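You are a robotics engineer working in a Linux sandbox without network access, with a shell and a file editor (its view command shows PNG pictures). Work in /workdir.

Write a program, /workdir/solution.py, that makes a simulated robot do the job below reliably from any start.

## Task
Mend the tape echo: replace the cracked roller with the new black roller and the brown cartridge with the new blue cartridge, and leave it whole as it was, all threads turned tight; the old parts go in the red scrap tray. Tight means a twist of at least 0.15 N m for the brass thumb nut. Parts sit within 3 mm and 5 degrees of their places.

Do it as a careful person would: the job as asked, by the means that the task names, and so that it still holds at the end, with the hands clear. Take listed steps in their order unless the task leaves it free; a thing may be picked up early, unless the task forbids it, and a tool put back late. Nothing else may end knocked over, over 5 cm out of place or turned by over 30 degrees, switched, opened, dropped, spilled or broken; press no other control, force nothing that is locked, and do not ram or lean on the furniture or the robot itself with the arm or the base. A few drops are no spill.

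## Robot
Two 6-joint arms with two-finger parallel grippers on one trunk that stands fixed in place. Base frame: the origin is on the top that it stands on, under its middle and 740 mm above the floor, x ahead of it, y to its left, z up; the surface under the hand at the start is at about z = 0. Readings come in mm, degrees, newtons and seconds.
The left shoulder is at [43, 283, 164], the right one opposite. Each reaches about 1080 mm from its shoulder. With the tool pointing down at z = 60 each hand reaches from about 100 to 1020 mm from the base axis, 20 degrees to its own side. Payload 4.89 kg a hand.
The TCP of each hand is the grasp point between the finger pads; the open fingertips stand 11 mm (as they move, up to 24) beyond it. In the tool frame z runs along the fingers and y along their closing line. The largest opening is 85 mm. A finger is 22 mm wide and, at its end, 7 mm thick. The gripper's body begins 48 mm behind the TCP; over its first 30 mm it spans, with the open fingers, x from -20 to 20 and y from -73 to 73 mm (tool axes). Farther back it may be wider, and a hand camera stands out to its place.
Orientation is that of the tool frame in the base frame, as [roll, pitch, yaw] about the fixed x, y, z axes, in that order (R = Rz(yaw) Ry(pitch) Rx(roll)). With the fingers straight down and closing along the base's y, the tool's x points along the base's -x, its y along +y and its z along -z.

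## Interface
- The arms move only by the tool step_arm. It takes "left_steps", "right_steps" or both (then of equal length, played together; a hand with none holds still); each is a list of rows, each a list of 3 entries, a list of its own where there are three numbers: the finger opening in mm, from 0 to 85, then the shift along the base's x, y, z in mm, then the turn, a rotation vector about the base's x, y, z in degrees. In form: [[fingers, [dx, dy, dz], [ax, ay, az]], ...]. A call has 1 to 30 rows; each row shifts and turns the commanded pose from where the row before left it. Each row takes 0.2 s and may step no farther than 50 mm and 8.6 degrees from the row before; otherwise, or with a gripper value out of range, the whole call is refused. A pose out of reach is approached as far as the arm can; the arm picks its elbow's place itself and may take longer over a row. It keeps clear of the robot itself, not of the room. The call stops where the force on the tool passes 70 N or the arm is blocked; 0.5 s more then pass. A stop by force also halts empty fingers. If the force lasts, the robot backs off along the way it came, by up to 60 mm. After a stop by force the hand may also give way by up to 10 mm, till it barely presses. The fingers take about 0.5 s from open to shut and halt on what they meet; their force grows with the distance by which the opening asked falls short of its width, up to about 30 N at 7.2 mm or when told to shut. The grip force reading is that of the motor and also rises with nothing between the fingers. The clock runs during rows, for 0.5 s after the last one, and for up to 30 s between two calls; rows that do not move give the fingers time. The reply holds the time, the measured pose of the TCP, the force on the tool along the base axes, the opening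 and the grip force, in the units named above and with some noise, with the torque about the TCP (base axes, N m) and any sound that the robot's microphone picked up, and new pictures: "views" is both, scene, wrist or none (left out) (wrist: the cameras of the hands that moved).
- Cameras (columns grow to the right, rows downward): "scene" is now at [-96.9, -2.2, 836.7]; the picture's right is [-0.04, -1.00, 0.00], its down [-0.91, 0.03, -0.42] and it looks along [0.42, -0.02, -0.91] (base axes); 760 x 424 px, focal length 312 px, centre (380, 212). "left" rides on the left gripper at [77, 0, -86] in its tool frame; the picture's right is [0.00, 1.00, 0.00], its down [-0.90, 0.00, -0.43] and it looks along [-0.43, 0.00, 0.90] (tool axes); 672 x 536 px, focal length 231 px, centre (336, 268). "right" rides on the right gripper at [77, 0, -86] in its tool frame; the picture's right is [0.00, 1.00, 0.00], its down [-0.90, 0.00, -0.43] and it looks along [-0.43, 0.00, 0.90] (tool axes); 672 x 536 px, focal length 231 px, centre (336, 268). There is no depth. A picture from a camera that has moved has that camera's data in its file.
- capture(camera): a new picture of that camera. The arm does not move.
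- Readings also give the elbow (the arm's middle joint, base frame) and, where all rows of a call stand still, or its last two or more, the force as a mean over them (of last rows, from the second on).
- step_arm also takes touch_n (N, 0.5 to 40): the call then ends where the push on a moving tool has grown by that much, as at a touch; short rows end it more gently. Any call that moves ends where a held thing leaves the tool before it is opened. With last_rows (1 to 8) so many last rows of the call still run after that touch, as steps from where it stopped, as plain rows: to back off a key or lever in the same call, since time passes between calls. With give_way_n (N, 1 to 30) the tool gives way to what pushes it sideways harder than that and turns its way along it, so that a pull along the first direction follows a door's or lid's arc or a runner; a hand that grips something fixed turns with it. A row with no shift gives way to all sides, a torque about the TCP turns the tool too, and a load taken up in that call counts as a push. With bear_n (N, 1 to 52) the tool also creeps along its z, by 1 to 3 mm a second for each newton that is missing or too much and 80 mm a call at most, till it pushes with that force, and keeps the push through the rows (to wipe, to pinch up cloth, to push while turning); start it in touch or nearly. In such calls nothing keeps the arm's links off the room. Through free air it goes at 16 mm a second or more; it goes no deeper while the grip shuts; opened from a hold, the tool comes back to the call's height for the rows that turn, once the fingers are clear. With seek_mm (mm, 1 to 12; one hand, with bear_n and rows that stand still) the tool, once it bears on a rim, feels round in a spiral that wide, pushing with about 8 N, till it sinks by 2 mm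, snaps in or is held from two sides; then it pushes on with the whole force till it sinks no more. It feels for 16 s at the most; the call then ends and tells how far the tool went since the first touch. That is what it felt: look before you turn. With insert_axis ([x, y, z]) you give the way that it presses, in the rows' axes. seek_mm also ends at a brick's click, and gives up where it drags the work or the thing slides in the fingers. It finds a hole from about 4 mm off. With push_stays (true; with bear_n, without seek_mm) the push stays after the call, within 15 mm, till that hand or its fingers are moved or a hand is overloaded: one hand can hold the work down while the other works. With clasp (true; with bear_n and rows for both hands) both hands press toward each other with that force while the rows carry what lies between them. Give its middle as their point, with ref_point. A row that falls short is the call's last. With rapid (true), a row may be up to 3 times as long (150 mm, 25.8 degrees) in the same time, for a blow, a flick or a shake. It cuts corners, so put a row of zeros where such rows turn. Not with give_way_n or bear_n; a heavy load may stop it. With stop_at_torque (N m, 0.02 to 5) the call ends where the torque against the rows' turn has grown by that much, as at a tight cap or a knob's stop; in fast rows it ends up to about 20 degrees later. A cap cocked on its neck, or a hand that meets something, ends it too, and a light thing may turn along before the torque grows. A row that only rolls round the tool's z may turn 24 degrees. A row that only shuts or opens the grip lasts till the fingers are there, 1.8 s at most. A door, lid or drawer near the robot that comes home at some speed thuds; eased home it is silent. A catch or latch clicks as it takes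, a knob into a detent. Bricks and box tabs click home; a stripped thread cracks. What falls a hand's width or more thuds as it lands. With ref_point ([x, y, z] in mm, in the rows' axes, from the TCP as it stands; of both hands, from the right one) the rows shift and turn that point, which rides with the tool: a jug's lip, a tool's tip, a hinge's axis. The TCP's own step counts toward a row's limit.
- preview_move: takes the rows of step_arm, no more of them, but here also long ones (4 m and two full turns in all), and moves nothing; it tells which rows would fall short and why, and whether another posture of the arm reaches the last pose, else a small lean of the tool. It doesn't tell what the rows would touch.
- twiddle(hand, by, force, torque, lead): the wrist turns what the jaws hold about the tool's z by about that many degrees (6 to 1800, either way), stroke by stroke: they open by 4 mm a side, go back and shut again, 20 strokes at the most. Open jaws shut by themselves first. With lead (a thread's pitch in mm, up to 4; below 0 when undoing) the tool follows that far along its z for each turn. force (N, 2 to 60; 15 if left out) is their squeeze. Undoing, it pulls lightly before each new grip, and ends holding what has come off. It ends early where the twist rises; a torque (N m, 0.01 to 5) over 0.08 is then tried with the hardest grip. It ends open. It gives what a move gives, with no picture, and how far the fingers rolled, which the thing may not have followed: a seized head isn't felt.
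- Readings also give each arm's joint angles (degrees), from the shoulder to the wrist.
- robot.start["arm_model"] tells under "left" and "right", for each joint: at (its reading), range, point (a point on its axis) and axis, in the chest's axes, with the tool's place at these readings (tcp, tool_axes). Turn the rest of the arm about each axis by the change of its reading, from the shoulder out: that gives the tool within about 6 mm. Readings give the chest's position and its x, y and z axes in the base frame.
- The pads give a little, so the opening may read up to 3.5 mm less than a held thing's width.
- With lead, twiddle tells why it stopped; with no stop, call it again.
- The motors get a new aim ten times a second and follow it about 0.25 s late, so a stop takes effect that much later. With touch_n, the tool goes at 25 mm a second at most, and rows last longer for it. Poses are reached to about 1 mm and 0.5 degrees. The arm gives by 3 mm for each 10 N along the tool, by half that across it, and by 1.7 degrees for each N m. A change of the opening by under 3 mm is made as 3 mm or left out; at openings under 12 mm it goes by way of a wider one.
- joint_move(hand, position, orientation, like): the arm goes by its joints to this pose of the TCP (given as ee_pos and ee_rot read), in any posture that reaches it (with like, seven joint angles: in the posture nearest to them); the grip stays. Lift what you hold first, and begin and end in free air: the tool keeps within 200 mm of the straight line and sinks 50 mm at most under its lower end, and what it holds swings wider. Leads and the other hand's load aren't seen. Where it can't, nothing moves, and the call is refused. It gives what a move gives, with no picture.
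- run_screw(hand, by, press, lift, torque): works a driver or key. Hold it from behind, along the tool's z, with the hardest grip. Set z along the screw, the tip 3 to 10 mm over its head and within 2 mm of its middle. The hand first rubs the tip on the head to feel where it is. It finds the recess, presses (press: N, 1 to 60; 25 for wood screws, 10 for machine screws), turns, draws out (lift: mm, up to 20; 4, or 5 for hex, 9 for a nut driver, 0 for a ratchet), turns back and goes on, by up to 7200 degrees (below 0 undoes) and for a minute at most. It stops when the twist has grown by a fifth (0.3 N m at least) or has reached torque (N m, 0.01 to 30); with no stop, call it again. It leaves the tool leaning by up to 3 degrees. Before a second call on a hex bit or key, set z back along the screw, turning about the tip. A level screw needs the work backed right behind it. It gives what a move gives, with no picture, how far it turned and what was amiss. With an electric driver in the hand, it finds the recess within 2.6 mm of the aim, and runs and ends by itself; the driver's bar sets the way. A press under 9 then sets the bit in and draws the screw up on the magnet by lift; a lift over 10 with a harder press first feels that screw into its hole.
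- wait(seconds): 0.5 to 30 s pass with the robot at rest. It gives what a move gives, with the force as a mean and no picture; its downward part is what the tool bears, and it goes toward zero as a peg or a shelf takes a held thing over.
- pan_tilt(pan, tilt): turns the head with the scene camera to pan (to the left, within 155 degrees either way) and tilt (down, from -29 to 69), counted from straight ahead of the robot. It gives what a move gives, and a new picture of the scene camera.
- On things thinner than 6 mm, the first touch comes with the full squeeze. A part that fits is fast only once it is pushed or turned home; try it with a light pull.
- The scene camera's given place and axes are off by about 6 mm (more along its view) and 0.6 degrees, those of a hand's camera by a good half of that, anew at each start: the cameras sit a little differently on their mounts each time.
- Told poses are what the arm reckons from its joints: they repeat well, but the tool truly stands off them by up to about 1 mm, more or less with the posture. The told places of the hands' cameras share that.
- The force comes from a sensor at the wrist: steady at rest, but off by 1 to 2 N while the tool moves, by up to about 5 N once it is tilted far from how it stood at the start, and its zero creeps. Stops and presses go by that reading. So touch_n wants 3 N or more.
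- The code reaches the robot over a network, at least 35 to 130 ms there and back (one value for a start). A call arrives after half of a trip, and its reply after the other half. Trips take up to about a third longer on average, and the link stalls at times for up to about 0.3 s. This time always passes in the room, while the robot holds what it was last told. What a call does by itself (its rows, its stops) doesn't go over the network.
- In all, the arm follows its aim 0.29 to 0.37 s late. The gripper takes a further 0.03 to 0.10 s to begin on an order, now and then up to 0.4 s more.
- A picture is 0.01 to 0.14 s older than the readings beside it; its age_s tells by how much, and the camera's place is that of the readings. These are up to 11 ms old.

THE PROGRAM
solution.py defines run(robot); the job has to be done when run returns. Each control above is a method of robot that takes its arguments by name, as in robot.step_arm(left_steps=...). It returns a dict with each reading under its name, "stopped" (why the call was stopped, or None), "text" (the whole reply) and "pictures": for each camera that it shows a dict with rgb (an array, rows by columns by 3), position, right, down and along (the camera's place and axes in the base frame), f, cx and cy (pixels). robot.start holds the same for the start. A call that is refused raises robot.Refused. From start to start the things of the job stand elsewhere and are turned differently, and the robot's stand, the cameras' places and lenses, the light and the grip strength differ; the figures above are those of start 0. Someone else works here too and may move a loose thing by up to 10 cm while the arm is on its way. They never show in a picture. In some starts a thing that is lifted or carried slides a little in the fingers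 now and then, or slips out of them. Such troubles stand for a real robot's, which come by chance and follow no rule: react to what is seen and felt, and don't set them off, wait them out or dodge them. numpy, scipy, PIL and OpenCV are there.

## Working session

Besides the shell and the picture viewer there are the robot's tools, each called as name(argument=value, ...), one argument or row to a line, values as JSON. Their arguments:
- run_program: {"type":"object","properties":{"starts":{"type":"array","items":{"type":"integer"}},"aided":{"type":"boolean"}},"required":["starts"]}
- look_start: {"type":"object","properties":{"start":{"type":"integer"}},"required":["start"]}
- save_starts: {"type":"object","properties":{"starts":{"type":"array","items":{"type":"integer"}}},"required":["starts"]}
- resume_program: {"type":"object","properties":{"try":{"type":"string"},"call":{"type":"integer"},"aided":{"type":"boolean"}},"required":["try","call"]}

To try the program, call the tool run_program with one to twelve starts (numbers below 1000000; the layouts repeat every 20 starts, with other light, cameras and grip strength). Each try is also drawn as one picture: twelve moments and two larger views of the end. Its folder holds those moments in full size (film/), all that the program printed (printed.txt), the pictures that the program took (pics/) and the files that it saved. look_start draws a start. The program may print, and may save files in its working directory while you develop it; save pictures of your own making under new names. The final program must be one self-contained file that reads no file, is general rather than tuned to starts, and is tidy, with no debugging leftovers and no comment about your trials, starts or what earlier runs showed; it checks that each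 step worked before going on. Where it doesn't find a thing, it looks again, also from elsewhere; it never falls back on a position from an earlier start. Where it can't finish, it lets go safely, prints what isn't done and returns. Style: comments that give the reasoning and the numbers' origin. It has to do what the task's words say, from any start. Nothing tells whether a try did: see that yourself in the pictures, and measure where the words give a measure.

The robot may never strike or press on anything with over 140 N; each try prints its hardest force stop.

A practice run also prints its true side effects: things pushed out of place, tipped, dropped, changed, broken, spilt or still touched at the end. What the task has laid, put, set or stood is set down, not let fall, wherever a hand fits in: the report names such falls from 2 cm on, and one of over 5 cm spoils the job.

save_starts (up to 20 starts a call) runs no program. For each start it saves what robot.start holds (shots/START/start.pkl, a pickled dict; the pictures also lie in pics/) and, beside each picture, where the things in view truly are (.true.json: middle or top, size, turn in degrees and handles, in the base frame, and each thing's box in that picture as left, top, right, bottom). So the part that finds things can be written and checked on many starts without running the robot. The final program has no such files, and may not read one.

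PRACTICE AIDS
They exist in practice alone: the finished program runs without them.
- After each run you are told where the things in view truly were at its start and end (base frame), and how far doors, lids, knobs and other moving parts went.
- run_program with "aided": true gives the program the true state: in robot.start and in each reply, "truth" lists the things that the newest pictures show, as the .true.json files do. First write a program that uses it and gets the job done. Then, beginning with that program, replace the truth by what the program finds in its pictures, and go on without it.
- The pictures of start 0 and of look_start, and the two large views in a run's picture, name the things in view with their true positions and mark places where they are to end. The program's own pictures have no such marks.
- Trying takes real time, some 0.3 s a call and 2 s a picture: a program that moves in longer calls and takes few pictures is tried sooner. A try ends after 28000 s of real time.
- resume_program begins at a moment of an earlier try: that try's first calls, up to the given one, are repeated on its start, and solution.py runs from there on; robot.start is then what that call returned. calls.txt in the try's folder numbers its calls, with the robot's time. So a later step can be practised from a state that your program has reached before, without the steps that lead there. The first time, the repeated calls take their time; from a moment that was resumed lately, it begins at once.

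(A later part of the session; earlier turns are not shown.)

```bash
cd /workdir; cat src/a_geom.py src/b_fit.py
```

```text
"""Mend the tape echo with the left arm and the camera on its hand.

The order is the leaflet's: thumb nuts and cover off, red cap off, roller changed, cap clicked on,
cartridge changed, cover on, nuts tight. Things are found by fitting the edges of their models to
pictures taken from several sides. Every step begins and ends with such a look, so a part that has
been moved or has slipped from the fingers is found again and the step is begun afresh.
"""
import contextlib
import functools
import itertools

import cv2
import numpy as np
from numpy.linalg import inv, norm
from scipy.spatial.transform import Rotation


# ---------------------------------------------------------------------------------------------
# Frames and boxes. A pose is a 4 x 4 matrix in mm; a solid is (pose, [[low corner, high corner]]).
# ---------------------------------------------------------------------------------------------

X, Y, Z = np.eye(3)
ORIGIN = np.zeros(3)


def shift(x=0., y=0., z=0.):
    pose = np.eye(4)
    pose[:3, 3] = x, y, z
    return pose


def turn(axis, degrees):
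    pose = np.eye(4)
    pose[:3, :3] = Rotation.from_rotvec(np.asarray(axis, float) * degrees, degrees=True).as_matrix()
    return pose


def twist(six):
    """Pose from a shift (mm) and a rotation vector (degrees)."""
    return shift(*six[:3]) @ turn(six[3:], 1)


def untwist(pose):
    return np.r_[pose[:3, 3], Rotation.from_matrix(pose[:3, :3]).as_rotvec(degrees=True)]


def carry(pose, points):
    return np.asarray(points, float) @ pose[:3, :3].T + pose[:3, 3]


def unit(v):
    return v / np.maximum(norm(v, axis=-1, keepdims=True), 1e-9)


def angle(a, b):
    return np.degrees(np.arccos(np.clip(unit(a) @ unit(b), -1, 1)))


def wrap(degrees, period=360):
    return (degrees + period / 2) % period - period / 2


def heading(pose):
    return np.degrees(np.arctan2(pose[1, 0], pose[0, 0]))


def standing(point, yaw=0.):
    return shift(*point) @ turn(Z, yaw)


def tilt(pose):
    return angle(pose[:3, 2], Z)


def raised(pose, by):
    return shift(z=by) @ pose


def tipped(axis):
    """The least rotation that takes z to this axis."""
    hinge = np.cross(Z, axis)
    return turn(unit(hinge) if norm(hinge) > 1e-6 else X, angle(Z, axis))


def boxes(*rows):
    """Boxes from rows of (x from, x to, y from, y to, z from, z to)."""
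    return np.sort(np.array(rows, float).reshape(-1, 3, 2)).transpose(0, 2, 1)


def hull_points(shape, pitch):
    """Points all over the faces of these boxes, at most pitch apart."""
    found = []
    for low, high in shape:
        lines = [np.linspace(a, b, int(np.ceil((b - a) / pitch)) + 1) for a, b in zip(low, high)]
        grid = np.stack(np.meshgrid(*lines), -1).reshape(-1, 3)
        found.append(grid[((grid == low) | (grid == high)).any(1)])
    return np.vstack(found)


def clearance(points, solids):
    """Least distance from the points to the solids; below 0 inside one."""
    least = np.inf
    for pose, shape in solids:
        local = carry(inv(pose), points)[:, None]
        out = np.maximum(shape[:, 0] - local, local - shape[:, 1])
        least = min(least, (norm(np.maximum(out, 0), axis=2) + np.minimum(out.max(2), 0)).min())
    return least


def hidden(points, eye, solids):
    """Which points have a solid between them and the eye."""
    blocked = np.zeros(len(points), bool)
    for pose, shape in solids:
        start = (eye - pose[:3, 3]) @ pose[:3, :3]
        pace = 1 / (pose[:3, :3].T @ (points - eye).T + 1e-9)
        a, b = (pace * (shape[:, side, :, None] - start[:, None]) for side in (0, 1))
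        enter, leave = np.minimum(a, b).max(1), np.maximum(a, b).min(1)
        blocked |= ((enter < leave) & (enter < 0.99) & (enter > 0)).any(0)
    return blocked


# ---------------------------------------------------------------------------------------------
# The hand
# ---------------------------------------------------------------------------------------------

DOWN = turn(Y, 180)  # fingers down, closing along y, the camera on the robot's side
CAMERA = np.array([77., 0, -86])


def fingertip(opening):
    """How far the tips stand beyond the TCP: they swing on 57 mm links, 11 mm out when open."""
    return np.sqrt(57.15 ** 2 - (opening / 2 - 5.3) ** 2) - 32.4


def hand_shape(opening):
    """Pads, knuckles, links, palm, body and camera in the tool frame, as measured from the side."""
    tip, pad = fingertip(opening), opening / 2
    rows = [(-20, 20, -42, 42, -95, -48), (-38, 38, -38, 38, -200, -95), (38, 97, -21, 21, -122, -78)]
    for s in (1, -1):
        rows += [(-11, 11, s * pad, s * (pad + 8), tip - 20, tip),
                 (-11, 11, s * pad, s * (pad + 13), tip - 42, tip - 20),
                 (-14, 14, s * (pad - 2), s * (pad + 31), tip - 58, tip - 42),
                 (-20, 20, s * 10, s * min(pad + 44, 74), -90, tip - 55)]
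    return boxes(*rows)


@functools.cache
def hand_points(*openings):
    return np.vstack([hull_points(hand_shape(opening), 7) for opening in openings])


# ---------------------------------------------------------------------------------------------
# Pictures, and fitting a model's edges to them
# ---------------------------------------------------------------------------------------------

# An edge sample is a row: point (3), tangent (3), outward direction (3), kind, half width.
# ANY is a step of any colour, DARK and LIGHT say how the inside looks, STRIPE is a thin dark line.
ANY, DARK, LIGHT, STRIPE = range(4)
EDGE_SEEN = 0.07  # contrast across 2 px that stands clear of the grain of wood and sensor


def samples(points, tangent, outward, kind, half_width=0.):
    rows = np.empty((len(points), 11))
    rows[:, :3], rows[:, 3:6], rows[:, 6:9], rows[:, 9:] = points, tangent, outward, (kind, half_width)
    return rows


def segment(a, b, outward, kind, pitch, half_width=0.):
    a, b = np.array(a, float), np.array(b, float)
    count = max(2, int(norm(b - a) / pitch))
    at = (np.arange(count)[:, None] + 0.5) / count
    return samples(a + at * (b - a), unit(b - a), outward, kind, half_width)


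def circle(centre, radius, kind, count, half_width=0.):
    at = (np.arange(count) + 0.5) * 2 * np.pi / count
    out = np.c_[np.cos(at), np.sin(at), 0 * at]
    return samples(centre + radius * out, np.cross(Z, out), out, kind, half_width)


def rectangle(centre, half_x, half_y, kind, pitch, corner=0.):
    sides = []
    for out, along, depth, half in ((X, Y, half_x, half_y), (Y, X, half_y, half_x)):
        for s in (1, -1):
            middle, reach = centre + s * depth * out, (half - corner) * along
            sides.append(segment(middle - reach, middle + reach, s * out, kind, pitch))
    return np.vstack(sides)


def cylinder(eye, centre, radius, height, kind, count, crease=False):
    """The outline of an upright cylinder as seen from the eye; with crease, all the near face's rim."""
    to_eye, found = eye - centre, []
    for s in (1, -1):
        rim = circle(centre + s * height / 2 * Z, radius, kind, count)
        side_seen = rim[:, 6:9] @ to_eye > radius
        face_seen = s * to_eye[2] > height / 2
        found.append(rim[(side_seen != face_seen) | (face_seen and crease)])
    distance = norm(to_eye[:2])
    if distance > 1.5 * radius:
        for s in (1, -1):
            out = turn(Z, s * np.degrees(np.arccos(radius / distance)))[:3, :2] @ unit(to_eye[:2])
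            middle = centre + radius * out
            found.append(segment(middle - 0.4 * height * Z, middle + 0.4 * height * Z, out, kind, 2.5))
    return np.vstack(found)


def block(eye, centre, half, kind, pitch, fillet=0.):
    """The outline of a box with rounded edges as seen from the eye."""
    to_eye, axes, half, found = eye - centre, np.eye(3), np.array(half, float), [np.empty((0, 11))]
    for i, j, k in ((0, 1, 2), (1, 2, 0), (2, 0, 1)):
        for s, t in itertools.product((1, -1), repeat=2):
            if (s * to_eye[i] > half[i]) == (t * to_eye[j] > half[j]):
                continue
            core = centre + s * (half[i] - fillet) * axes[i] + t * (half[j] - fillet) * axes[j]
            out = unit(np.cross(axes[k], eye - core))
            out *= np.sign(s * out[i] + t * out[j])
            reach = (half[k] - fillet - 1) * axes[k]
            found.append(segment(core + fillet * out - reach, core + fillet * out + reach, out, kind, pitch))
    return np.vstack(found)


class View:
    """One picture, with the camera's place and the solids that stand in its way."""

    def __init__(self, picture, mount, blockers=()):
        self.rgb = cv2.GaussianBlur(picture['rgb'].astype(np.float32), (0, 0), 0.6)
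        self.f, self.centre = picture['f'], np.array([picture['cx'], picture['cy']]) - 0.5
        self.told = shift(*picture['position'])
        axes = np.array([picture[k] for k in ('right', 'down', 'along')]).T
        self.told[:3, :3] = Rotation.from_matrix(axes).as_matrix()
        self.pose = self.told @ mount
        self.blockers, self.masks = list(blockers), {}

    @property
    def eye(self):
        return self.pose[:3, 3]

    def tint(self):
        """Logarithms of red over green, of green over blue and of the brightness, then shade and oddness.

        A camera's gain and colour cast only add a constant to these.
        """
        level = np.log(self.rgb + 6)
        tint = np.dstack([-np.diff(level, axis=2), level.mean(2)])
        coarse = np.clip((tint + (2, 2, -2)) * 60, 0, 255).astype(np.uint8)
        against = cv2.medianBlur(coarse, 91) / np.float32(60) - coarse / np.float32(60)
        return np.dstack([tint, against[..., 2], norm(against[..., :2], axis=2)])

    def edges_near(self, reach):
        """For 12 bearings of a normal, how strong an edge lies within reach (px), against the local average."""
        level = cv2.blur(self.rgb.mean(2), (9, 9)) + 25
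        slopes = [cv2.Sobel(self.rgb, cv2.CV_32F, *order) / 4 for order in ((1, 0), (0, 1))]
        maps, kernel = [], np.ones((2 * int(reach) + 1,) * 2)
        for cos, sin, _ in circle(ORIGIN, 1, ANY, 24)[:12, :3]:
            across, along = (norm(a * slopes[0] + b * slopes[1], axis=2) for a, b in ((cos, sin), (-sin, cos)))
            strength = np.clip((across - 1.5 * along) / level / (2.5 * EDGE_SEEN), 0, 1).astype(np.float32)
            strength = cv2.blur(cv2.dilate(strength, kernel), kernel.shape)
            maps.append(strength - 0.7 * cv2.blur(strength, (61, 61)))
        return np.array(maps)

    def project(self, points):
        local = carry(inv(self.pose), points)
        return self.centre + self.f * local[..., :2] / np.maximum(local[..., 2:], 1e-3)

    def ray(self, pixel):
        return self.pose[:3, :3] @ unit(np.r_[(np.asarray(pixel) - self.centre) / self.f, 1])

    def at_height(self, pixel, z):
        way = self.ray(pixel)
        return self.eye + way * (z - self.eye[2]) / min(way[2], -1e-3)

    def sees(self, points, solids=(), border=3):
        pixels = self.project(points)
        inside = ((pixels > border) & (pixels < np.array(self.rgb.shape[1::-1]) - 1 - border)).all(1)
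        return inside & ~hidden(points, self.eye, self.blockers + list(solids))

    def pick(self, layer, pixels):
        pixels = np.clip(pixels, -9, 9999).astype(np.float32)
        return cv2.remap(layer, pixels[..., 0], pixels[..., 1], cv2.INTER_LINEAR)

    def find_edges(self, pixels, normals, kinds, half_widths, reach):
        """Offset along each normal (px) and contrast of the best edge of its kind within reach."""
        gap = np.clip(np.round(2 * half_widths), 2, 8).astype(int)[:, None]
        last = int(2 * reach) + 1
        at = np.arange(-last - 10, last + 11) / 2
        along = normals[:, ::-1] * (1, -1)
        lines = pixels[:, None] + at[:, None] * normals[:, None]
        profile = sum(self.pick(self.rgb, lines + k * along[:, None]) for k in (-1, 0, 1)) / 3
        step = (profile[:, 4:] - profile[:, :-4]) / (profile[:, 6:-6].mean((1, 2), keepdims=True) + 25)
        rise, rows, at = step.mean(2), np.arange(len(step))[:, None], at[10:-10]
        index = np.arange(len(at)) + 8
        contrast = np.choose(kinds[:, None].astype(int), [
            norm(step[:, index], axis=2) / np.sqrt(3), rise[:, index], -rise[:, index],
            np.minimum(rise[rows, index + gap], -rise[rows, index - gap])
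            + (rise[rows, index + gap] - rise[rows, index - gap]) / 2])
        middle, before, after = contrast[:, 1:-1], contrast[:, :-2], contrast[:, 2:]
        peaks = np.where((middle >= before) & (middle >= after), np.maximum(middle, 0), 0)
        best = (rows[:, 0], (np.sqrt(peaks) * np.exp(-(at[1:-1] / reach) ** 2 / 2)).argmax(1))
        bend = np.minimum(before[best] + after[best] - 2 * middle[best], -1e-6)
        return at[1:-1][best[1]] + np.clip((before[best] - after[best]) / bend, -1, 1) / 4, peaks[best]


def match(view, model, pose, reach, solids=()):
    """Pair the model's visible edge samples with the picture's edges.

    Returns the samples, their offsets (px), contrasts, and how each offset answers a small shift
    of its point in the camera's axes.
    """
    rows = model(carry(inv(pose), view.eye))
    rows = rows[view.sees(carry(pose, rows[:, :3]), solids)]
    if not len(rows):
        return rows, np.zeros(0), np.zeros(0), np.zeros((0, 3))
    to_camera = inv(view.pose) @ pose
    points, rotation = carry(to_camera, rows[:, :3]), to_camera[:3, :3]
    across = np.cross(points, rows[:, 3:6] @ rotation.T)
    outward = (across * (rows[:, 6:9] @ rotation.T)).sum(1, keepdims=True)
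    across *= np.where(outward < 0, -1, 1) / np.maximum(norm(across[:, :2], axis=1, keepdims=True), 1e-9)
    gain = across * view.f / points[:, 2:]
    half_widths = rows[:, 10] * (gain * (rows[:, 6:9] @ rotation.T)).sum(1)
    pixels = view.centre + view.f * points[:, :2] / points[:, 2:]
    return (rows, *view.find_edges(pixels, across[:, :2], rows[:, 9], half_widths, reach), gain)


def fit(views, model, pose, slack, reaches=(6, 4, 3, 2, 2, 1.5), solids=(), mount_slack=None):
    """Move the pose till the model's edges lie on those of the pictures (robust Gauss-Newton).

    slack is how far the pose may be off: mm along, then degrees about its own axes. With
    mount_slack the camera's seat on the hand is fitted too, and the views are corrected by it.
    Returns the pose and the share of the model's visible edges that were found where it puts them.
    """
    first, seat = pose, np.eye(4)
    stiffness = 1 / np.r_[slack, mount_slack or [1e-4] * 6] ** 2
    for reach in reaches:
        normal, pull = np.diag(stiffness), -stiffness * np.r_[untwist(inv(first) @ pose), untwist(seat)]
        for view in views:
            rows, offset, contrast, gain = match(view, model, pose, reach, solids)
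            to_camera = inv(view.pose) @ pose
            own = gain @ to_camera[:3, :3]
            slope = np.c_[own, np.radians(np.cross(rows[:, :3], own)),
                          -gain, -np.radians(np.cross(carry(to_camera, rows[:, :3]), gain))]
            weight = np.clip(contrast / EDGE_SEEN - 0.5, 0, 1) / (1 + (offset / (0.4 * reach)) ** 2)
            normal, pull = normal + slope.T * weight @ slope, pull + slope.T * weight @ offset
        step = np.linalg.solve(normal, pull)
        pose, seat = pose @ twist(step[:6]), seat @ twist(step[6:])
        for view in views if mount_slack else ():
            view.pose = view.pose @ twist(step[6:])
    return pose, support(views, model, pose, solids)


def sweep(views, model, middle, attitudes, pitch):
    """For each attitude, the pose on a grid round the middle where most of the model's edges meet some edge.

    Coarser than a fit, but it reaches five grid steps each way. The best poses come first.
    """
    grid = np.array(list(itertools.product(pitch * np.arange(-5, 6), repeat=3)))
    maps, found = [view.edges_near(0.6 * pitch * view.f / norm(view.eye - middle)) for view in views], []
    for pose in (shift(*middle) @ attitude for attitude in attitudes):
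        scores = []
        for view, edges in zip(views, maps):
            rows = model(carry(inv(pose), view.eye))[::2]
            points = carry(pose, rows[:, :3])
            run, fall = (view.project(carry(pose, rows[:, :3] + rows[:, 3:6])) - view.project(points)).T
            bearing = (np.degrees(np.arctan2(run, -fall)) // 15).astype(int) % 12
            x, y = np.clip(view.project(points + grid[:, None]), 0, np.array(edges.shape[:0:-1]) - 1).astype(int).T
            scores.append(edges[bearing[:, None], y, x])
        total = np.vstack(scores).sum(0) / np.sqrt(sum(map(len, scores)) + 1)
        found.append((total.max(), shift(*grid[total.argmax()]) @ pose))
    return [pose for _, pose in sorted(found, key=lambda pair: -pair[0])]


def agreement(offset, contrast):
    """For each edge sample, from 0 to 1, how clearly an edge lies within a pixel of it."""
    return np.clip(contrast / EDGE_SEEN - 0.5, 0, 1) * np.exp(-(offset / 1.1) ** 4)


def support(views, model, pose, solids=()):
    found = np.concatenate([agreement(*match(view, model, pose, 2, solids)[1:3]) for view in views])
    return found.sum() / max(len(found), 20)


def soundness(views, model, pose, solids):
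    """A factor, 1 at best, that marks a fit down if it is hidden in a picture or lacks the edges of one bearing.

    Any dark band would match the two long sides of a roller seen edge-on.
    """
    seen = wanted = weakest = 0
    for view in views:
        rows, offset, contrast, gain = match(view, model, pose, 2, solids)
        bearings = (unit(gain[:, :2]) @ circle(ORIGIN, 1, ANY, 12)[:6, :2].T) ** 8
        weakest += len(rows) * ((agreement(offset, contrast) @ bearings + 0.3) / (bearings.sum(0) + 0.6)).min()
        seen += len(rows)
        wanted += max(len(rows), len(model(carry(inv(pose), view.eye))) / 2, 1)
    return min(seen, 0.4 * seen + weakest) / wanted
```

```bash
cd /workdir; cat src/c_models.py
```

```text
# ---------------------------------------------------------------------------------------------
# The tape echo. Its frame lies on the table under its middle: x to the back, y to the left.
# All measures (mm) were taken from calibrated pictures of the device and its parts.
# ---------------------------------------------------------------------------------------------

DECK = 80.
CONTROLS = [np.array([-54.9, y, DECK]) for y in (0, -45, -90)]
ECHO = boxes((-90, 90, -135, 135, 0, DECK), (-65, -45, -100, 10, DECK, 92),  # body, controls
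             (25, 31, 82, 88, DECK, 130), (25, 31, -88, -82, DECK, 130),  # studs
             (9, 13, -40, -36, DECK, 105), (24, 30, -41, -35, DECK, 96),  # roller post, capstan
             (51, 63, -66, -10, DECK, 96),  # tape heads
             *[(28 + s * 34, 28 + s * 36.5, 3.6, 60.4, DECK, 88) for s in (1, -1)],  # cartridge brackets
             *[(28 + s * 12, 28 + s * 34, y, y + 2.6, DECK, 88) for s in (1, -1) for y in (3.6, 57.8)])
TRAY_FLOOR = 4.
TRAY = boxes((-60, 60, -75, 75, 0, TRAY_FLOOR), *[(s * 56, s * 60, -75, 75, 0, 25) for s in (1, -1)],
             *[(-60, 60, s * 71, s * 75, 0, 25) for s in (1, -1)])
BOARD = boxes((-50, 50, -75, 75, 0, 8))
# The leaflet is an A3 sheet that leans back by 30 degrees; its frame lies at the middle of its foot.
LEAFLET = boxes(*[(x, 195, -210, 210, 0, min(265, (x + 20) * np.sqrt(3))) for x in range(0, 160, 20)])
LEAFLET_FACE = turn(Y, -60)


def deck_edges(eye):
    """What is printed or fixed on the deck and shows with the cover on or off."""
    found = [rectangle(DECK * Z, 82, 126.8, LIGHT, 5, 4)]
    for place in CONTROLS:
        found += [circle(place, 13.3, STRIPE, 32, 0.3), cylinder(eye, place + 2.6 * Z, 9.25, 8, DARK, 24)]
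    return np.vstack(found)


def tray_edges(eye):
    """The foot of the walls that face the eye, and the rim of the others."""
    rim, foot = (rectangle(z * Z, 58.3, 73.4, ANY, 6, 8) for z in (24.8, 3))
    facing = ((eye - rim[:, :3]) * rim[:, 6:9]).sum(1) > 0.1 * eye[2]
    return np.vstack([rim[~facing], foot[facing]])


def board_edges(eye):
    return rectangle(8 * Z, 50, 75, LIGHT, 6, 3)


def leaflet_edges(eye):
    """The sheet's outline, the lines between its panels and the frame in the last one."""
    found = [rectangle(159 * X, 149, 210, ANY, 12), rectangle(np.array([73, -149, 0]), 32, 45, DARK, 12),
             segment((148, -200, 0), (148, 200, 0), X, ANY, 12)]
    return np.vstack(found + [segment((20, y, 0), (278, y, 0), Y, STRIPE, 12, 1.) for y in (-100, 0, 100)])


def placed(model, pose):
    """A model's edges in the frame in which it has this pose."""
    def edges(eye):
        rows = model(carry(inv(pose), eye))
        rows[:, :9] = (rows[:, :9].reshape(-1, 3) @ pose[:3, :3].T).reshape(-1, 9)
        rows[:, :3] += pose[:3, 3]
        return rows
    return edges


def joined(*models):
    return lambda eye: np.vstack([model(eye) for model in models])


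# ---------------------------------------------------------------------------------------------
# The loose parts. A part's frame lies where the pads pinch it, with the echo's axes when seated.
# ---------------------------------------------------------------------------------------------


def nut_edges(eye):
    """A knurled wheel with a bore, and a hub underneath."""
    found = [cylinder(eye, ORIGIN, 12.9, 9.1, ANY, 40, crease=True)]
    if eye[2] > 30:
        found.append(circle(4.55 * Z, 2.6, ANY, 10))
    if eye[2] < -30:
        found.append(circle(-8.15 * Z, 2.6, ANY, 10))
    return np.vstack(found)


def cap_edges(eye):
    return cylinder(eye, ORIGIN, 8, 10, ANY, 32, crease=True)


def roller_edges(eye, is_black):
    """A tyre round a brass bush. The perished one is tan, and no darker than the table."""
    found = [cylinder(eye, ORIGIN, 12.3, 13, DARK if is_black else ANY, 40, crease=not is_black)]
    if abs(eye[2]) > 30:
        found.append(circle(6.5 * np.sign(eye[2]) * Z, 6.2, ANY, 16))
    return np.vstack(found)


def cartridge_edges(eye):
    """A rounded box with two labels and a reel on top."""
    found = [block(eye, ORIGIN, (33.2, 25.5, 10), ANY, 3, 4.6)]
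    if eye[2] > 30:
        found += [rectangle(np.array([x, 0, 10]), 2.8, 19.1, LIGHT, 4, 0.8) for x in (-25.7, 25.7)]
        found.append(circle(10 * Z, 15.4, DARK, 24))
    return np.vstack(found)


def cover_marks(eye):
    """The cover's mushroom knob and the eight slots in its lid."""
    found = [cylinder(eye, ORIGIN, 10.7, 9.8, DARK, 32)]
    for y in (-52, -44, -36, -28, 28, 36, 44, 52):
        found += [segment((-27, y, -11.5), (27, y, -11.5), Y, STRIPE, 4, 1.),
                  samples(np.array([[-29.9, y, -11.5], [29.9, y, -11.5]]), Y, [-X, X], DARK)]
    return np.vstack(found)


def cover_edges(eye):
    outline = block(eye, -29.4 * Z, (50, 100, 18), ANY, 8)
    return np.vstack([outline, cover_marks(eye)]) if eye[2] > 10 else outline


# A paint tells a part's pixels by their tint against the table's wood (see View.tint), by their
# shade (how much darker they are than what lies round them) and by how odd their hue is there.
def brass(red, yellow, light, shade, odd):
    glaring = (yellow < -0.33) & (light > 0.25)
    return ((yellow > 0.45) & (red < 0.25)) | glaring


def scarlet(red, yellow, light, shade, odd):
    return (red > 0.35) & (yellow < 0.2)


def blue(red, yellow, light, shade, odd):
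    return (yellow < -0.42) & (red < -0.3) & (light < 0.3)


def black(red, yellow, light, shade, odd):
    return (light < -0.45) & (shade > 0.45) & (red + yellow < -0.05)


def brown(red, yellow, light, shade, odd):
    return ((shade > 0.18) | (odd > 0.14)) & (red > -0.1) & (red < 0.28) & (yellow > -0.1) & (yellow < 0.3)


def wood(red, yellow, light, shade, odd):
    return (abs(red) < 0.13) & (abs(yellow) < 0.15) & (light > -0.9)


def tan(*tint):
    return brown(*tint) | wood(*tint)


def bush(red, yellow, light, shade, odd):
    """The brass in a roller's bore: it lies in shade, so it is duller than a nut."""
    return brass(red, yellow, light, shade, odd) | ((yellow - red > 0.2) & (odd > 0.16))


class Kind:
    """What all parts of one make have in common."""

    def __init__(self, edges, paint, shape, width, depth, is_round=True, two_sided=False):
        self.edges, self.paint, self.shape = edges, paint, boxes(*shape)
        # The paints by which it is spotted, and how wide their patches are. Tan is much like the table.
        self.marks = [(bush, 12), (brown, width)] if paint is tan else [(paint, width)]
        self.width = width  # between the pads
        self.depth = depth  # how far below the part's origin the fingertips go
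        self.sides = (0, 3, -3, 7, -7) + (16, -16) * (width > 40)  # how far off their middle the pads can take it
        self.is_round, self.two_sided = is_round, two_sided
        self.foot = -self.shape[:, 0, 2].min()
        self.points = hull_points(self.shape, 12)
        if is_round:
            flat = self.points[:, :2]
            flat[:] = unit(flat) * abs(flat).max(1, keepdims=True)

    def attitudes(self):
        """Ways to lie, level or propped up, from which an edge fit reaches any other."""
        axes, tilts = ((Y,), (30, 60, 90, 145)) if self.is_round else ((X, Y), (25, 55, 90, 145))
        faces = [turn(axis, by) for axis in axes for by in tilts]
        turned = [turn(Z, yaw) @ face for face in faces for yaw in range(0, 360, 15)]
        spins = (0,) if self.is_round else range(0, 180, 10)
        return [turn(Z, spin) @ turn(Y, flip) for spin in spins for flip in (0, 180)] + turned

    def grip(self, spin=0., pitch=0., depth=None, side=0.):
        """The tool's pose in the part's frame; without pitch it comes straight from above."""
        reach = fingertip(self.span(spin)) - (self.depth if depth is None else depth)
        return turn(Z, spin) @ turn(Y, pitch) @ shift(side, 0, reach) @ DOWN

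    def span(self, spin):
        """The width between the pads; only a cartridge is wider one way than the other."""
        return 2 * self.shape[0, 1, 0] if abs(wrap(spin, 180)) > 45 else self.width


NUT = Kind(nut_edges, brass, [(-13, 13, -13, 13, -4.6, 4.6), (-6, 6, -6, 6, -8.15, 0)], 26, 5.8)
CAP = Kind(cap_edges, scarlet, [(-8, 8, -8, 8, -5, 5.5)], 16, 3.8)
ROLLERS = [Kind(functools.partial(roller_edges, is_black=paint is black), paint,
                [(-12.3, 12.3, -12.3, 12.3, -6.5, 6.5)], 24, 4.8, two_sided=True) for paint in (tan, black)]
CARTRIDGES = [Kind(cartridge_edges, paint, [(-33, 33, -25, 25, -10, 10)], 50, 3, is_round=False)
              for paint in (brown, blue)]
COVER = Kind(cover_edges, black, [(-10.7, 10.7, -10.7, 10.7, -5, 5), (-50, 50, -100, 100, -47.4, -11.4)],
             21, 8.5, is_round=False)


class Part:
    """One loose part: its place on the echo, and where it was last seen (None if unknown)."""

    def __init__(self, name, kind, seat):
        self.name, self.kind, self.seat, self.pose = name, kind, shift(*seat), None
        self.fell = False  # if so, it is set down afresh even where it has landed well

    def seen_at(self, pose):
        """Every part looks the same after half a turn; most likely it has not been turned round."""
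        turned = self.pose is not None and self.pose[:3, 0] @ pose[:3, 0] < 0
        self.pose = pose @ turn(Z, 180 * turned)
```

```bash
cd /workdir; cat src/f_bench.py
```

```text
# ---------------------------------------------------------------------------------------------
# The bench: what stands where on the table
# ---------------------------------------------------------------------------------------------

CELL = 4.  # mm; the maps cover all that the working arm can reach in front of the robot
CELLS = np.stack(np.meshgrid(np.arange(0, 900, CELL), np.arange(-700, 800, CELL), [0.], indexing='ij'), -1)[:, :, 0]


def cell_of(points):
    index = np.round((np.asarray(points)[..., :2] - CELLS[0, 0, :2]) / CELL).astype(int)
    return tuple(np.moveaxis(np.clip(index, 0, np.array(CELLS.shape[:2]) - 1), -1, 0))


def disc(radius):
    size = 2 * int(np.ceil(radius / CELL)) + 1
    return cv2.getStructuringElement(cv2.MORPH_ELLIPSE, (size, size))


def height_map(solids):
    """The highest of the solids over each cell."""
    corners = [carry(pose, list(itertools.product(*box.T))) for pose, shape in solids for box in shape]
    heights = np.zeros(CELLS.shape[:2], np.float32)
    for box in sorted(corners, key=lambda box: box[:, 2].max()):
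        cv2.fillConvexPoly(heights, cv2.convexHull(np.c_[cell_of(box)[::-1]].astype(np.int32)), box[:, 2].max())
    return heights


def seen_from_above(view, layer, z, solids=()):
    """A layer of a picture laid out on the map at height z, and the cells that are in view."""
    points = CELLS + z * Z
    return view.pick(layer, view.project(points)), view.sees(points.reshape(-1, 3), solids).reshape(CELLS.shape[:2])


def likely_rectangles(layers, half_x, half_y):
    """Poses on the map of rectangles along whose sides the (layer, seen) pairs step up inward; the best first.

    The steps are capped and the strongest side is left out, so that four faint sides beat a glaring edge.
    """
    slopes, found = [], []
    for layer, seen in layers:
        slope = np.dstack([cv2.Sobel(layer, cv2.CV_32F, *order, ksize=5) / 32 for order in ((0, 1), (1, 0))])
        slope = np.nan_to_num(slope) * cv2.erode(seen.astype(np.uint8), disc(8))[..., None]
        slopes.append(slope - cv2.blur(slope, (9, 9)))  # glare and shadows slope gently
    rim = rectangle(ORIGIN, half_x, half_y, ANY, 2)
    for yaw in range(-90, 90, 4):
        sides, frame = [], turn(Z, yaw)
        for out in (X, -X, Y, -Y):
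            side, kernel = carry(frame, rim[rim[:, 6:9] @ out > 0.5, :3]), np.zeros((61, 61), np.float32)
            np.add.at(kernel, tuple(np.round(side[:, :2].T / CELL + 30).astype(int)), 1 / len(side))
            steps = sum(np.clip(slope @ carry(frame, -out)[:2], -0.25, 0.25) for slope in slopes)
            sides.append(cv2.filter2D(steps.astype(np.float32), -1, kernel))
        fits = np.sum(sides, axis=0) - np.max(sides, axis=0)
        peaks = np.argwhere((fits == cv2.dilate(fits, np.ones((7, 7)))) & (fits > 0.7 * fits.max()))
        found += [(fits[i, j], yaw, i, j) for i, j in peaks]
    return [standing(CELLS[i, j], yaw) for _, yaw, i, j in sorted(found, reverse=True)[:10]]


FLAT = [6, 6, 0.01, 0.01, 0.01, 5]  # slack of a thing that stands on the table
FREE = [5, 5, 5, 12, 12, 10]  # of a part that may lie any way
CERTAIN, LIKELY, FAINT = 0.78, 0.6, 0.45  # likenesses


class Bench:
    def __init__(self):
        self.echo = self.tray = self.board = self.leaflet = None
        self.nuts = [Part(f'{side} thumb nut', NUT, (28, y, 124.15)) for side, y in (('left', 85), ('right', -85))]
        self.cover, self.cap = Part('cover', COVER, (28, 0, 127.4)), Part('red cap', CAP, (11, -38, 102))
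        self.rollers = [Part(name, kind, (11, -38, 89.5))
                        for name, kind in zip(('cracked roller', 'new roller'), ROLLERS)]
        self.cartridges = [Part(name, kind, (28, 32, 90))
                           for name, kind in zip(('brown cartridge', 'blue cartridge'), CARTRIDGES)]
        self.parts = [*self.nuts, self.cover, self.cap, *self.rollers, *self.cartridges]
        self.wood = np.zeros(5)  # the table's tint
        self.bare = np.zeros(CELLS.shape[:2], bool)  # where the table is known to be empty
        self.clutter = np.full(CELLS.shape[:2], 280, np.float32)  # how high unknown things may stand

    def seat(self, part):
        return self.echo @ part.seat

    def offset(self, part):
        """How far a part lies from its seat: sideways, upward and in degrees."""
        off = inv(self.seat(part)) @ part.pose
        spin = 0 if part.kind.is_round else abs(wrap(heading(off), 180))
        return norm(off[:2, 3]), off[2, 3], max(tilt(off), spin)

    def in_tray(self, part):
        """Whether a part lies low down between the tray's walls."""
        points = carry(inv(self.tray) @ part.pose, part.kind.points)
        return (abs(points[:, :2]) < (60, 75)).all() and points[:, 2].min() < 12

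    def loose(self, but=None):
        """The solids of the parts."""
        return [(part.pose, part.kind.shape) for part in self.parts if part is not but and part.pose is not None]

    def supports(self, but=None):
        """The solids that a part can rest on."""
        fixed = [(self.echo, ECHO), (self.tray, TRAY), (self.board, BOARD)]
        return [solid for solid in fixed if solid[0] is not None] + self.loose(but)

    def solids(self, but=None):
        return self.supports(but) + ([] if self.leaflet is None else [(self.leaflet, LEAFLET)])

    def heights(self, but=None):
        return np.maximum(height_map(self.solids(but)), self.clutter)

    def painted(self, view, paint):
        if paint not in view.masks:
            view.masks[paint] = paint(*np.moveaxis(view.tint - self.wood, 2, 0)).astype(np.float32)
        return view.masks[paint]

    def spots(self, view, paint, width):
        """The middles of the patches in a picture that have this paint and about this width."""
        mask = cv2.morphologyEx(self.painted(view, paint).astype(np.uint8), cv2.MORPH_CLOSE, np.ones((3, 3)))
        _, _, stats, middles = cv2.connectedComponentsWithStats(mask)
        found = []
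        for area, middle in zip(stats[1:, cv2.CC_STAT_AREA], middles[1:]):
            depth = carry(inv(view.pose), view.at_height(middle, 10))[2]
            if area > 5 and 0.12 < area * (depth / view.f / width) ** 2 < 6:
                found.append(middle)
        return found

    def read_wood(self, views):
        """Bare wood makes up most of what lies within easy reach, is redder than paper and less so than the tray.

        Overexposed pixels have lost their hue.
        """
        near, tints = (abs(CELLS[..., 0] - 300) < 150) & (abs(CELLS[..., 1]) < 550), []
        for view in views:
            tint, seen = seen_from_above(view, view.tint[..., :3], 0)
            reddish = (tint[..., 0] > 0.18) & (tint[..., 0] < 0.7)
            tints.append(tint[seen & near & reddish & (seen_from_above(view, view.rgb[..., 0], 0)[0] < 250)])
        self.wood[:3] = np.median(np.vstack(tints), axis=0)

    def find_echo(self, views):
        """Two brass spots within reach and as far apart as the studs suggest a pose; the edges decide.

        Back to front, the cover's marks still match, and they are nearly half of the edges.
        """
        best = 0.52, None
        left, right = (nut.seat[:3, 3] for nut in self.nuts)
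        for view in views:
            spots = [view.at_height(spot, left[2]) for spot in self.spots(view, brass, NUT.width)]
            for a, b in itertools.permutations([spot for spot in spots if norm(spot[:2]) < 800], 2):
                if abs(norm(a - b) - norm(left - right)) < 12:
                    yaw = np.degrees(np.arctan2(*(a - b)[1::-1])) - 90
                    guess = standing((a + b) / 2, yaw) @ shift(*-(left + right) / 2)
                    pose, found = self.fit_closed_echo([view], guess, FLAT, (5, 4, 3, 2, 2))
                    in_view = view.sees(carry(pose, deck_edges(Z)[:, :3])).mean()
                    best = max(best, (found * min(1, 2 * in_view), pose), key=lambda pair: pair[0])
        self.echo = best[1]
        return self.echo is not None

    def fit_closed_echo(self, views, guess, slack, reaches, mount_slack=None):
        model = joined(deck_edges, placed(cover_marks, self.cover.seat))
        lid = [(guess @ self.cover.seat, COVER.shape[1:])]
        return fit(views, model, guess, slack, reaches, lid, mount_slack)

    def fit_echo_and_mount(self, views):
        """How well the closed echo fits, its pose, and the camera's seat on the hand.

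        The cover's slots repeat every 8 mm, so a poor fit is begun again that far to each side.
        """
        best = 0, self.echo, np.eye(4)
        for step in sorted(itertools.product(range(-16, 17, 8), repeat=2), key=norm) if len(views) > 2 else ():
            for view in views:
                view.pose = view.told
            echo, found = self.fit_closed_echo(views, self.echo @ shift(*step), [6, 6, 1, 0.01, 0.01, 2],
                                               (12, 10, 8, 6, 4, 3, 2, 2, 1.5, 1.5), [4, 4, 4, 1, 1, 1])
            best = max(best, (found, echo, inv(views[0].told) @ views[0].pose), key=lambda result: result[0])
            if found > 0.82:
                break
        return best

    def find_rectangle(self, views, layer_of, shape, model):
        """The pose of a flat thing that stands out in a layer of the pictures, or None."""
        best, (half_x, half_y, height) = (0.45, None), shape[:, 1].max(0)
        layers = [seen_from_above(view, layer_of(view), height, self.solids()) for view in views]
        for guess in likely_rectangles(layers, half_x, half_y) if views else ():
            pose, found = fit(views, model, guess, FLAT, (6, 4, 3, 2, 2), self.solids())
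            best = max(best, (found, pose), key=lambda pair: pair[0])
        return best[1]

    def find_tray(self, views):
        self.tray = None
        self.tray = self.find_rectangle(views, lambda view: self.painted(view, scarlet), TRAY, tray_edges)
        return self.tray is not None

    def find_board(self, views):
        """The board is wood too, but paler and less red than the table; other hues are left out."""
        def paleness(view):
            red, yellow, light = np.moveaxis(view.tint - self.wood, 2, 0)[:3]
            return np.where((abs(red) < 0.3) & (abs(yellow) < 0.25), light - red, np.nan).astype(np.float32)

        self.board = None
        self.board = self.find_rectangle(views, paleness, BOARD, board_edges)

    def find_leaflet(self, views):
        """Its picture of the blue cartridge suggests a pose; the edges decide."""
        best, model, picture = (0.3, None), placed(leaflet_edges, LEAFLET_FACE), carry(LEAFLET_FACE, (215, 48, 0))
        for view in views:
            for spot, yaw in itertools.product(self.spots(view, blue, 50), range(-30, 31, 6)):
                guess = standing(view.at_height(spot, picture[2]), yaw) @ shift(*-picture)
                pose, found = fit(views, model, guess, [10, 10, 2, 0.01, 0.01, 4], (6, 4, 3, 2))
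                best = max(best, (found, pose), key=lambda pair: pair[0])
        self.leaflet = best[1]

    def map_table(self, views):
        """Mark the bare table, and how high the rest may stand.

        Glare and shadows move with the camera, so one picture with wood in it clears a cell.
        A small strange patch is a part, a large one a heap of cloth or, if that was not
        found, the leaflet.
        """
        bare, seen = np.zeros((2, *CELLS.shape[:2]), bool)
        for view in views:
            is_wood, in_view = seen_from_above(view, self.painted(view, wood), 0, self.solids())
            bare, seen = bare | (in_view & (is_wood > 0.5)), seen | in_view
        known = cv2.dilate((height_map(self.solids()) > 0).astype(np.uint8), disc(14)) > 0
        strange = seen & ~bare & ~known & (CELLS[..., 0] > 200)
        strange = cv2.morphologyEx(strange.astype(np.uint8), cv2.MORPH_OPEN, disc(8))
        strange = cv2.morphologyEx(strange, cv2.MORPH_CLOSE, disc(16))
        _, patches, stats, _ = cv2.connectedComponentsWithStats(strange)
        small = stats[patches, cv2.CC_STAT_AREA] * CELL ** 2 < 85 ** 2
        self.clutter = (strange * np.where(small, 25, 280 if self.leaflet is None else 70)).astype(np.float32)
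        self.bare = bare & (strange == 0)
        if self.leaflet is not None:  # the table ends behind it, and the floor is wood too
            self.bare &= carry(inv(self.leaflet), CELLS)[..., 0] < 190

    def paint_share(self, views, part, paint, points):
        """For each row of points on a part, how many show the paint in the pictures that see them."""
        flat, painted, seen = points.reshape(-1, 3), 0, 0
        for view in views:
            in_view = view.sees(flat, self.solids(part))
            painted += in_view * view.pick(self.painted(view, paint), view.project(points)).ravel()
            seen += in_view
        painted, seen = (count.reshape(points.shape[:2]).sum(1) for count in (painted, seen))
        return painted / np.maximum(seen, 1.5 * points.shape[1])

    def suspects(self, views, part, near):
        """Points where a part might rest: patches of its paint with other paint round them, the likeliest first."""
        kind, found = part.kind, []
        ground = height_map(self.supports(part))
        highest = cv2.dilate(ground, disc(100 if kind is COVER else kind.width / 2)) + kind.foot + 16
        on_table = cv2.dilate((self.bare | (ground > 0)).astype(np.uint8), disc(44)) > 0
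        decoys = [other.pose[:3, 3] for other in self.parts if other.pose is not None and other is not part]
        decoys += list(carry(self.echo, CONTROLS))
        for view, (paint, width) in itertools.product(views, kind.marks):
            patch, border = (circle(ORIGIN, share * width, ANY, 10)[:, :3] for share in (0.3, 1))
            for spot in self.spots(view, paint, width):
                points = np.array([view.at_height(spot, z) for z in np.arange(kind.foot - 2, 200, 3)])
                cells = cell_of(points)
                in_view = view.sees(points, self.solids(part))
                points = points[in_view & on_table[cells] & (points[:, 2] < highest[cells])]
                if len(points):
                    shares = self.paint_share(views, part, paint, points[:, None] + patch)
                    best = points[shares > shares.max() - 0.02].mean(0)
                    doubt = self.paint_share(views, part, paint, (best + border)[None])[0]
                    doubt += min(norm((best - near)[:2]) / 600, 0.25) + 0.4 * (paint is not kind.marks[0][0])
                    doubt += 0.5 * (self.clutter[cell_of(best)] > 25 or best[0] < 140)  # on cloth, or by the robot
                    doubt += 2 * any(norm((best - decoy)[:2]) < 14 for decoy in decoys)  # though it may lie on one
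                    found.append((shares.max() - doubt, best))
        chosen = []
        for _, point in sorted(found, key=lambda pair: -pair[0]):
            if all(norm((point - other)[:2]) > 14 for other in chosen):
                chosen.append(point)
        return chosen

    def refit(self, views, part, guess, slack, reaches=(5, 4, 3, 2, 2, 1.5)):
        """Fit a part to the pictures. Returns how like it they are, by edges and paint, and the pose."""
        kind = part.kind
        pose, found = fit(views, kind.edges, guess, slack, reaches, self.solids(part))
        core = carry(pose, 0.7 * kind.points[norm(kind.points, axis=1) < kind.width])
        return found * min(1, 0.3 + 2.5 * self.paint_share(views, part, kind.paint, core[None])[0]), pose

    def can_lie(self, part, pose):
        """A part neither floats, nor sinks into the table or the echo, nor takes the place of a part or a knob.

        The cover is hollow from 15 mm under its origin: it can hold parts, or hang on a corner of the echo.
        """
        points = carry(pose, part.kind.points)
        solid = points[part.kind.points[:, 2] > -15]
        others = [(other, shape[:1]) for other, shape in self.loose(part) if part.kind is not COVER]
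        others += [(self.echo @ shift(*place), boxes((-6, 6, -6, 6, 0, 8))) for place in CONTROLS]
        rests = (points[:, 2] - self.clutter[cell_of(points)]).min() < 13 or clearance(points, self.supports(part)) < 8
        sunk = min(points[:, 2].min(), clearance(solid, [(self.echo, ECHO[:1])])) < -6
        return rests and not sunk and clearance(carry(pose, 0.5 * part.kind.points), others) > 0

    def floor(self, pose):
        """The height of the flat surface under a pose: the deck, the board, the tray's floor or the table."""
        for frame, shape, z in ((self.echo, ECHO, DECK), (self.board, BOARD, 8), (self.tray, TRAY, TRAY_FLOOR)):
            if frame is not None and (abs(carry(inv(frame), pose[:3, 3])[:2]) < shape[:, 1, :2].max(0)).all():
                return z
        return 0

    def dropped(self, part, pose):
        """The pose moved up or down till the part stands on that surface."""
        return raised(pose, self.floor(pose) - carry(pose, part.kind.points)[:, 2].min())

    def teeters(self, part, pose):
        """Whether a part stands askew with nothing to lean on. A nut can rest on its hub and rim, at 27 degrees."""
        points = carry(pose, part.kind.points)
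        askew = min(abs(tilt(pose) - rest) for rest in (0, 27 if part.kind is NUT else 0, 90, 180)) > 16
        upper = points[points[:, 2] > points[:, 2].min() + 5]
        return askew and clearance(upper, self.supports(part)) > 3 and not self.clutter[cell_of(points)].any()

    def is_reversed(self, views, part, pose):
        """Whether a cap or a nut lies the other way round than fitted; the outline would be the same.

        The dark bore tells. The cap has it at one end only, where it is a third darker at least.
        The nut's opens 3.6 mm farther out on the hub's side, and the hub also props up the wheel.
        On its post or stud a part shows no bore, but there it can only be the right way up.
        """
        def dimness(view, z):
            rings = carry(pose, [circle(z * Z, radius, ANY, 12)[:, :3] for radius in (1.7, 4.5)])
            return np.divide(*view.pick(view.rgb[..., 0], view.project(rings)).mean(1) + 1)

        if (abs((self.seat(part) - pose)[:3, 3]) < (4, 4, 14)).all():
            return tilt(pose) > 90
        votes = 0
        for view in views:
            facing = unit(carry(inv(pose), view.eye))[2]
            if view.sees(pose[None, :3, 3], self.solids(part))[0]:
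                top = 2 / 3 if part.kind is CAP else dimness(view, np.sign(facing) * 4.55)
                votes += facing * (top - dimness(view, np.sign(facing) * part.kind.foot))
        if part.kind is NUT:
            on_hub, on_wheel = np.minimum(abs(pose[2, 3] - self.floor(pose) - np.array([NUT.foot, 4.55])), 4)
            votes += 0.04 * pose[2, 2] * (on_hub - on_wheel)
        return votes > 0.03

    def settle(self, views, part, guess):
        """Fit a part freely; if it comes out nearly level, lying flat on what is under it is the likelier.

        That holds all the more where the free fit has it sunk into that surface, and for the small round
        parts: the board's 8 mm edge would tip them by 18 degrees or more, while glare can feign a slight lean.
        """
        likeness, pose = self.refit(views, part, guess, FREE)
        if part.kind.two_sided and tilt(pose) > 90:
            pose = pose @ turn(X, 180)
        if part.kind in (CAP, NUT) and self.is_reversed(views, part, pose):
            likeness, pose = self.refit(views, part, pose @ turn(X, 180), FREE)
        if min(tilt(pose), 180 - tilt(pose)) < 16:
            level = shift(*pose[:3, 3]) @ inv(tipped(pose[:3, 2] * np.sign(pose[2, 2]))) @ shift(*-pose[:3, 3]) @ pose
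            sunk = (self.dropped(part, level) - level)[2, 3]
            lies_flat = self.floor(level) < DECK and -3.5 < sunk < 6
            slack = [4, 4, 0.3 if lies_flat else 4, 0.01, 0.01, 4]
            flat = self.refit(views, part, raised(level, lies_flat * sunk), slack, (3, 2, 2, 1.5))
            if flat[0] > likeness - 0.07 - lies_flat * (0.05 * max(0, sunk) + 0.15 * part.kind.is_round):
                likeness, pose = max(flat[0], likeness - 0.07), flat[1]
        likeness *= soundness(views, part.kind.edges, pose, self.solids(part)) if self.can_lie(part, pose) else 0.4
        return likeness, raised(pose, max(0, -carry(pose, part.kind.points)[:, 2].min()))

    def identify(self, views, part, guess):
        """The likeness and pose of a part near the guess: as guessed, on its seat, or lying any way."""
        kind = part.kind
        steps = [np.array([x, y, 0]) * kind.width / 4.5 for x in (0, -1, 1) for y in (0, -1, 1)]

        def rank(result):
            """A box's underside is a bare outline, which fits more easily than a face with marks on it."""
            likeness, pose = result
            return likeness - 0.15 * (tilt(pose) > 70 and not kind.is_round) - 0.2 * self.teeters(part, pose)

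        def likeliest(poses, slack, count):
            fits = [self.refit(views, part, pose, slack, (kind.width / 4, kind.width / 6, 3, 2)) for pose in poses]
            return [pose for _, pose in sorted(fits, key=rank, reverse=True)[:count]]

        def any_way(point):
            swept = sweep(views, kind.edges, point, kind.attitudes(), min(6, kind.shape[:, 1].max() / 6))
            return likeliest(swept[:24], FREE, 5)

        def starts():
            yield guess
            if norm((self.seat(part) - guess)[:2, 3]) < 100:
                yield from (raised(self.seat(part), up) for up in (0, 5))
            for point in self.suspects(views, part, guess[:3, 3])[:3] + [guess[:3, 3]]:
                flat = [standing(point + step, heading(guess)) for step in steps]
                yield from likeliest([self.dropped(part, pose) for pose in flat], FLAT, 1)
                yield from any_way(point)
            yield from any_way(best[1][:3, 3])  # by now often a better middle than the paint gives

        best = 0, guess
        for start in starts():
            found = [self.settle(views, part, start)]
            if tilt(found[0][1]) > 60 and found[0][0] > 0.3:
                found.append(self.settle(views, part, found[0][1] @ turn(X, 180)))
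            best = max(best, *found, key=rank)
            if rank(best) > CERTAIN:
                break
        return best
```

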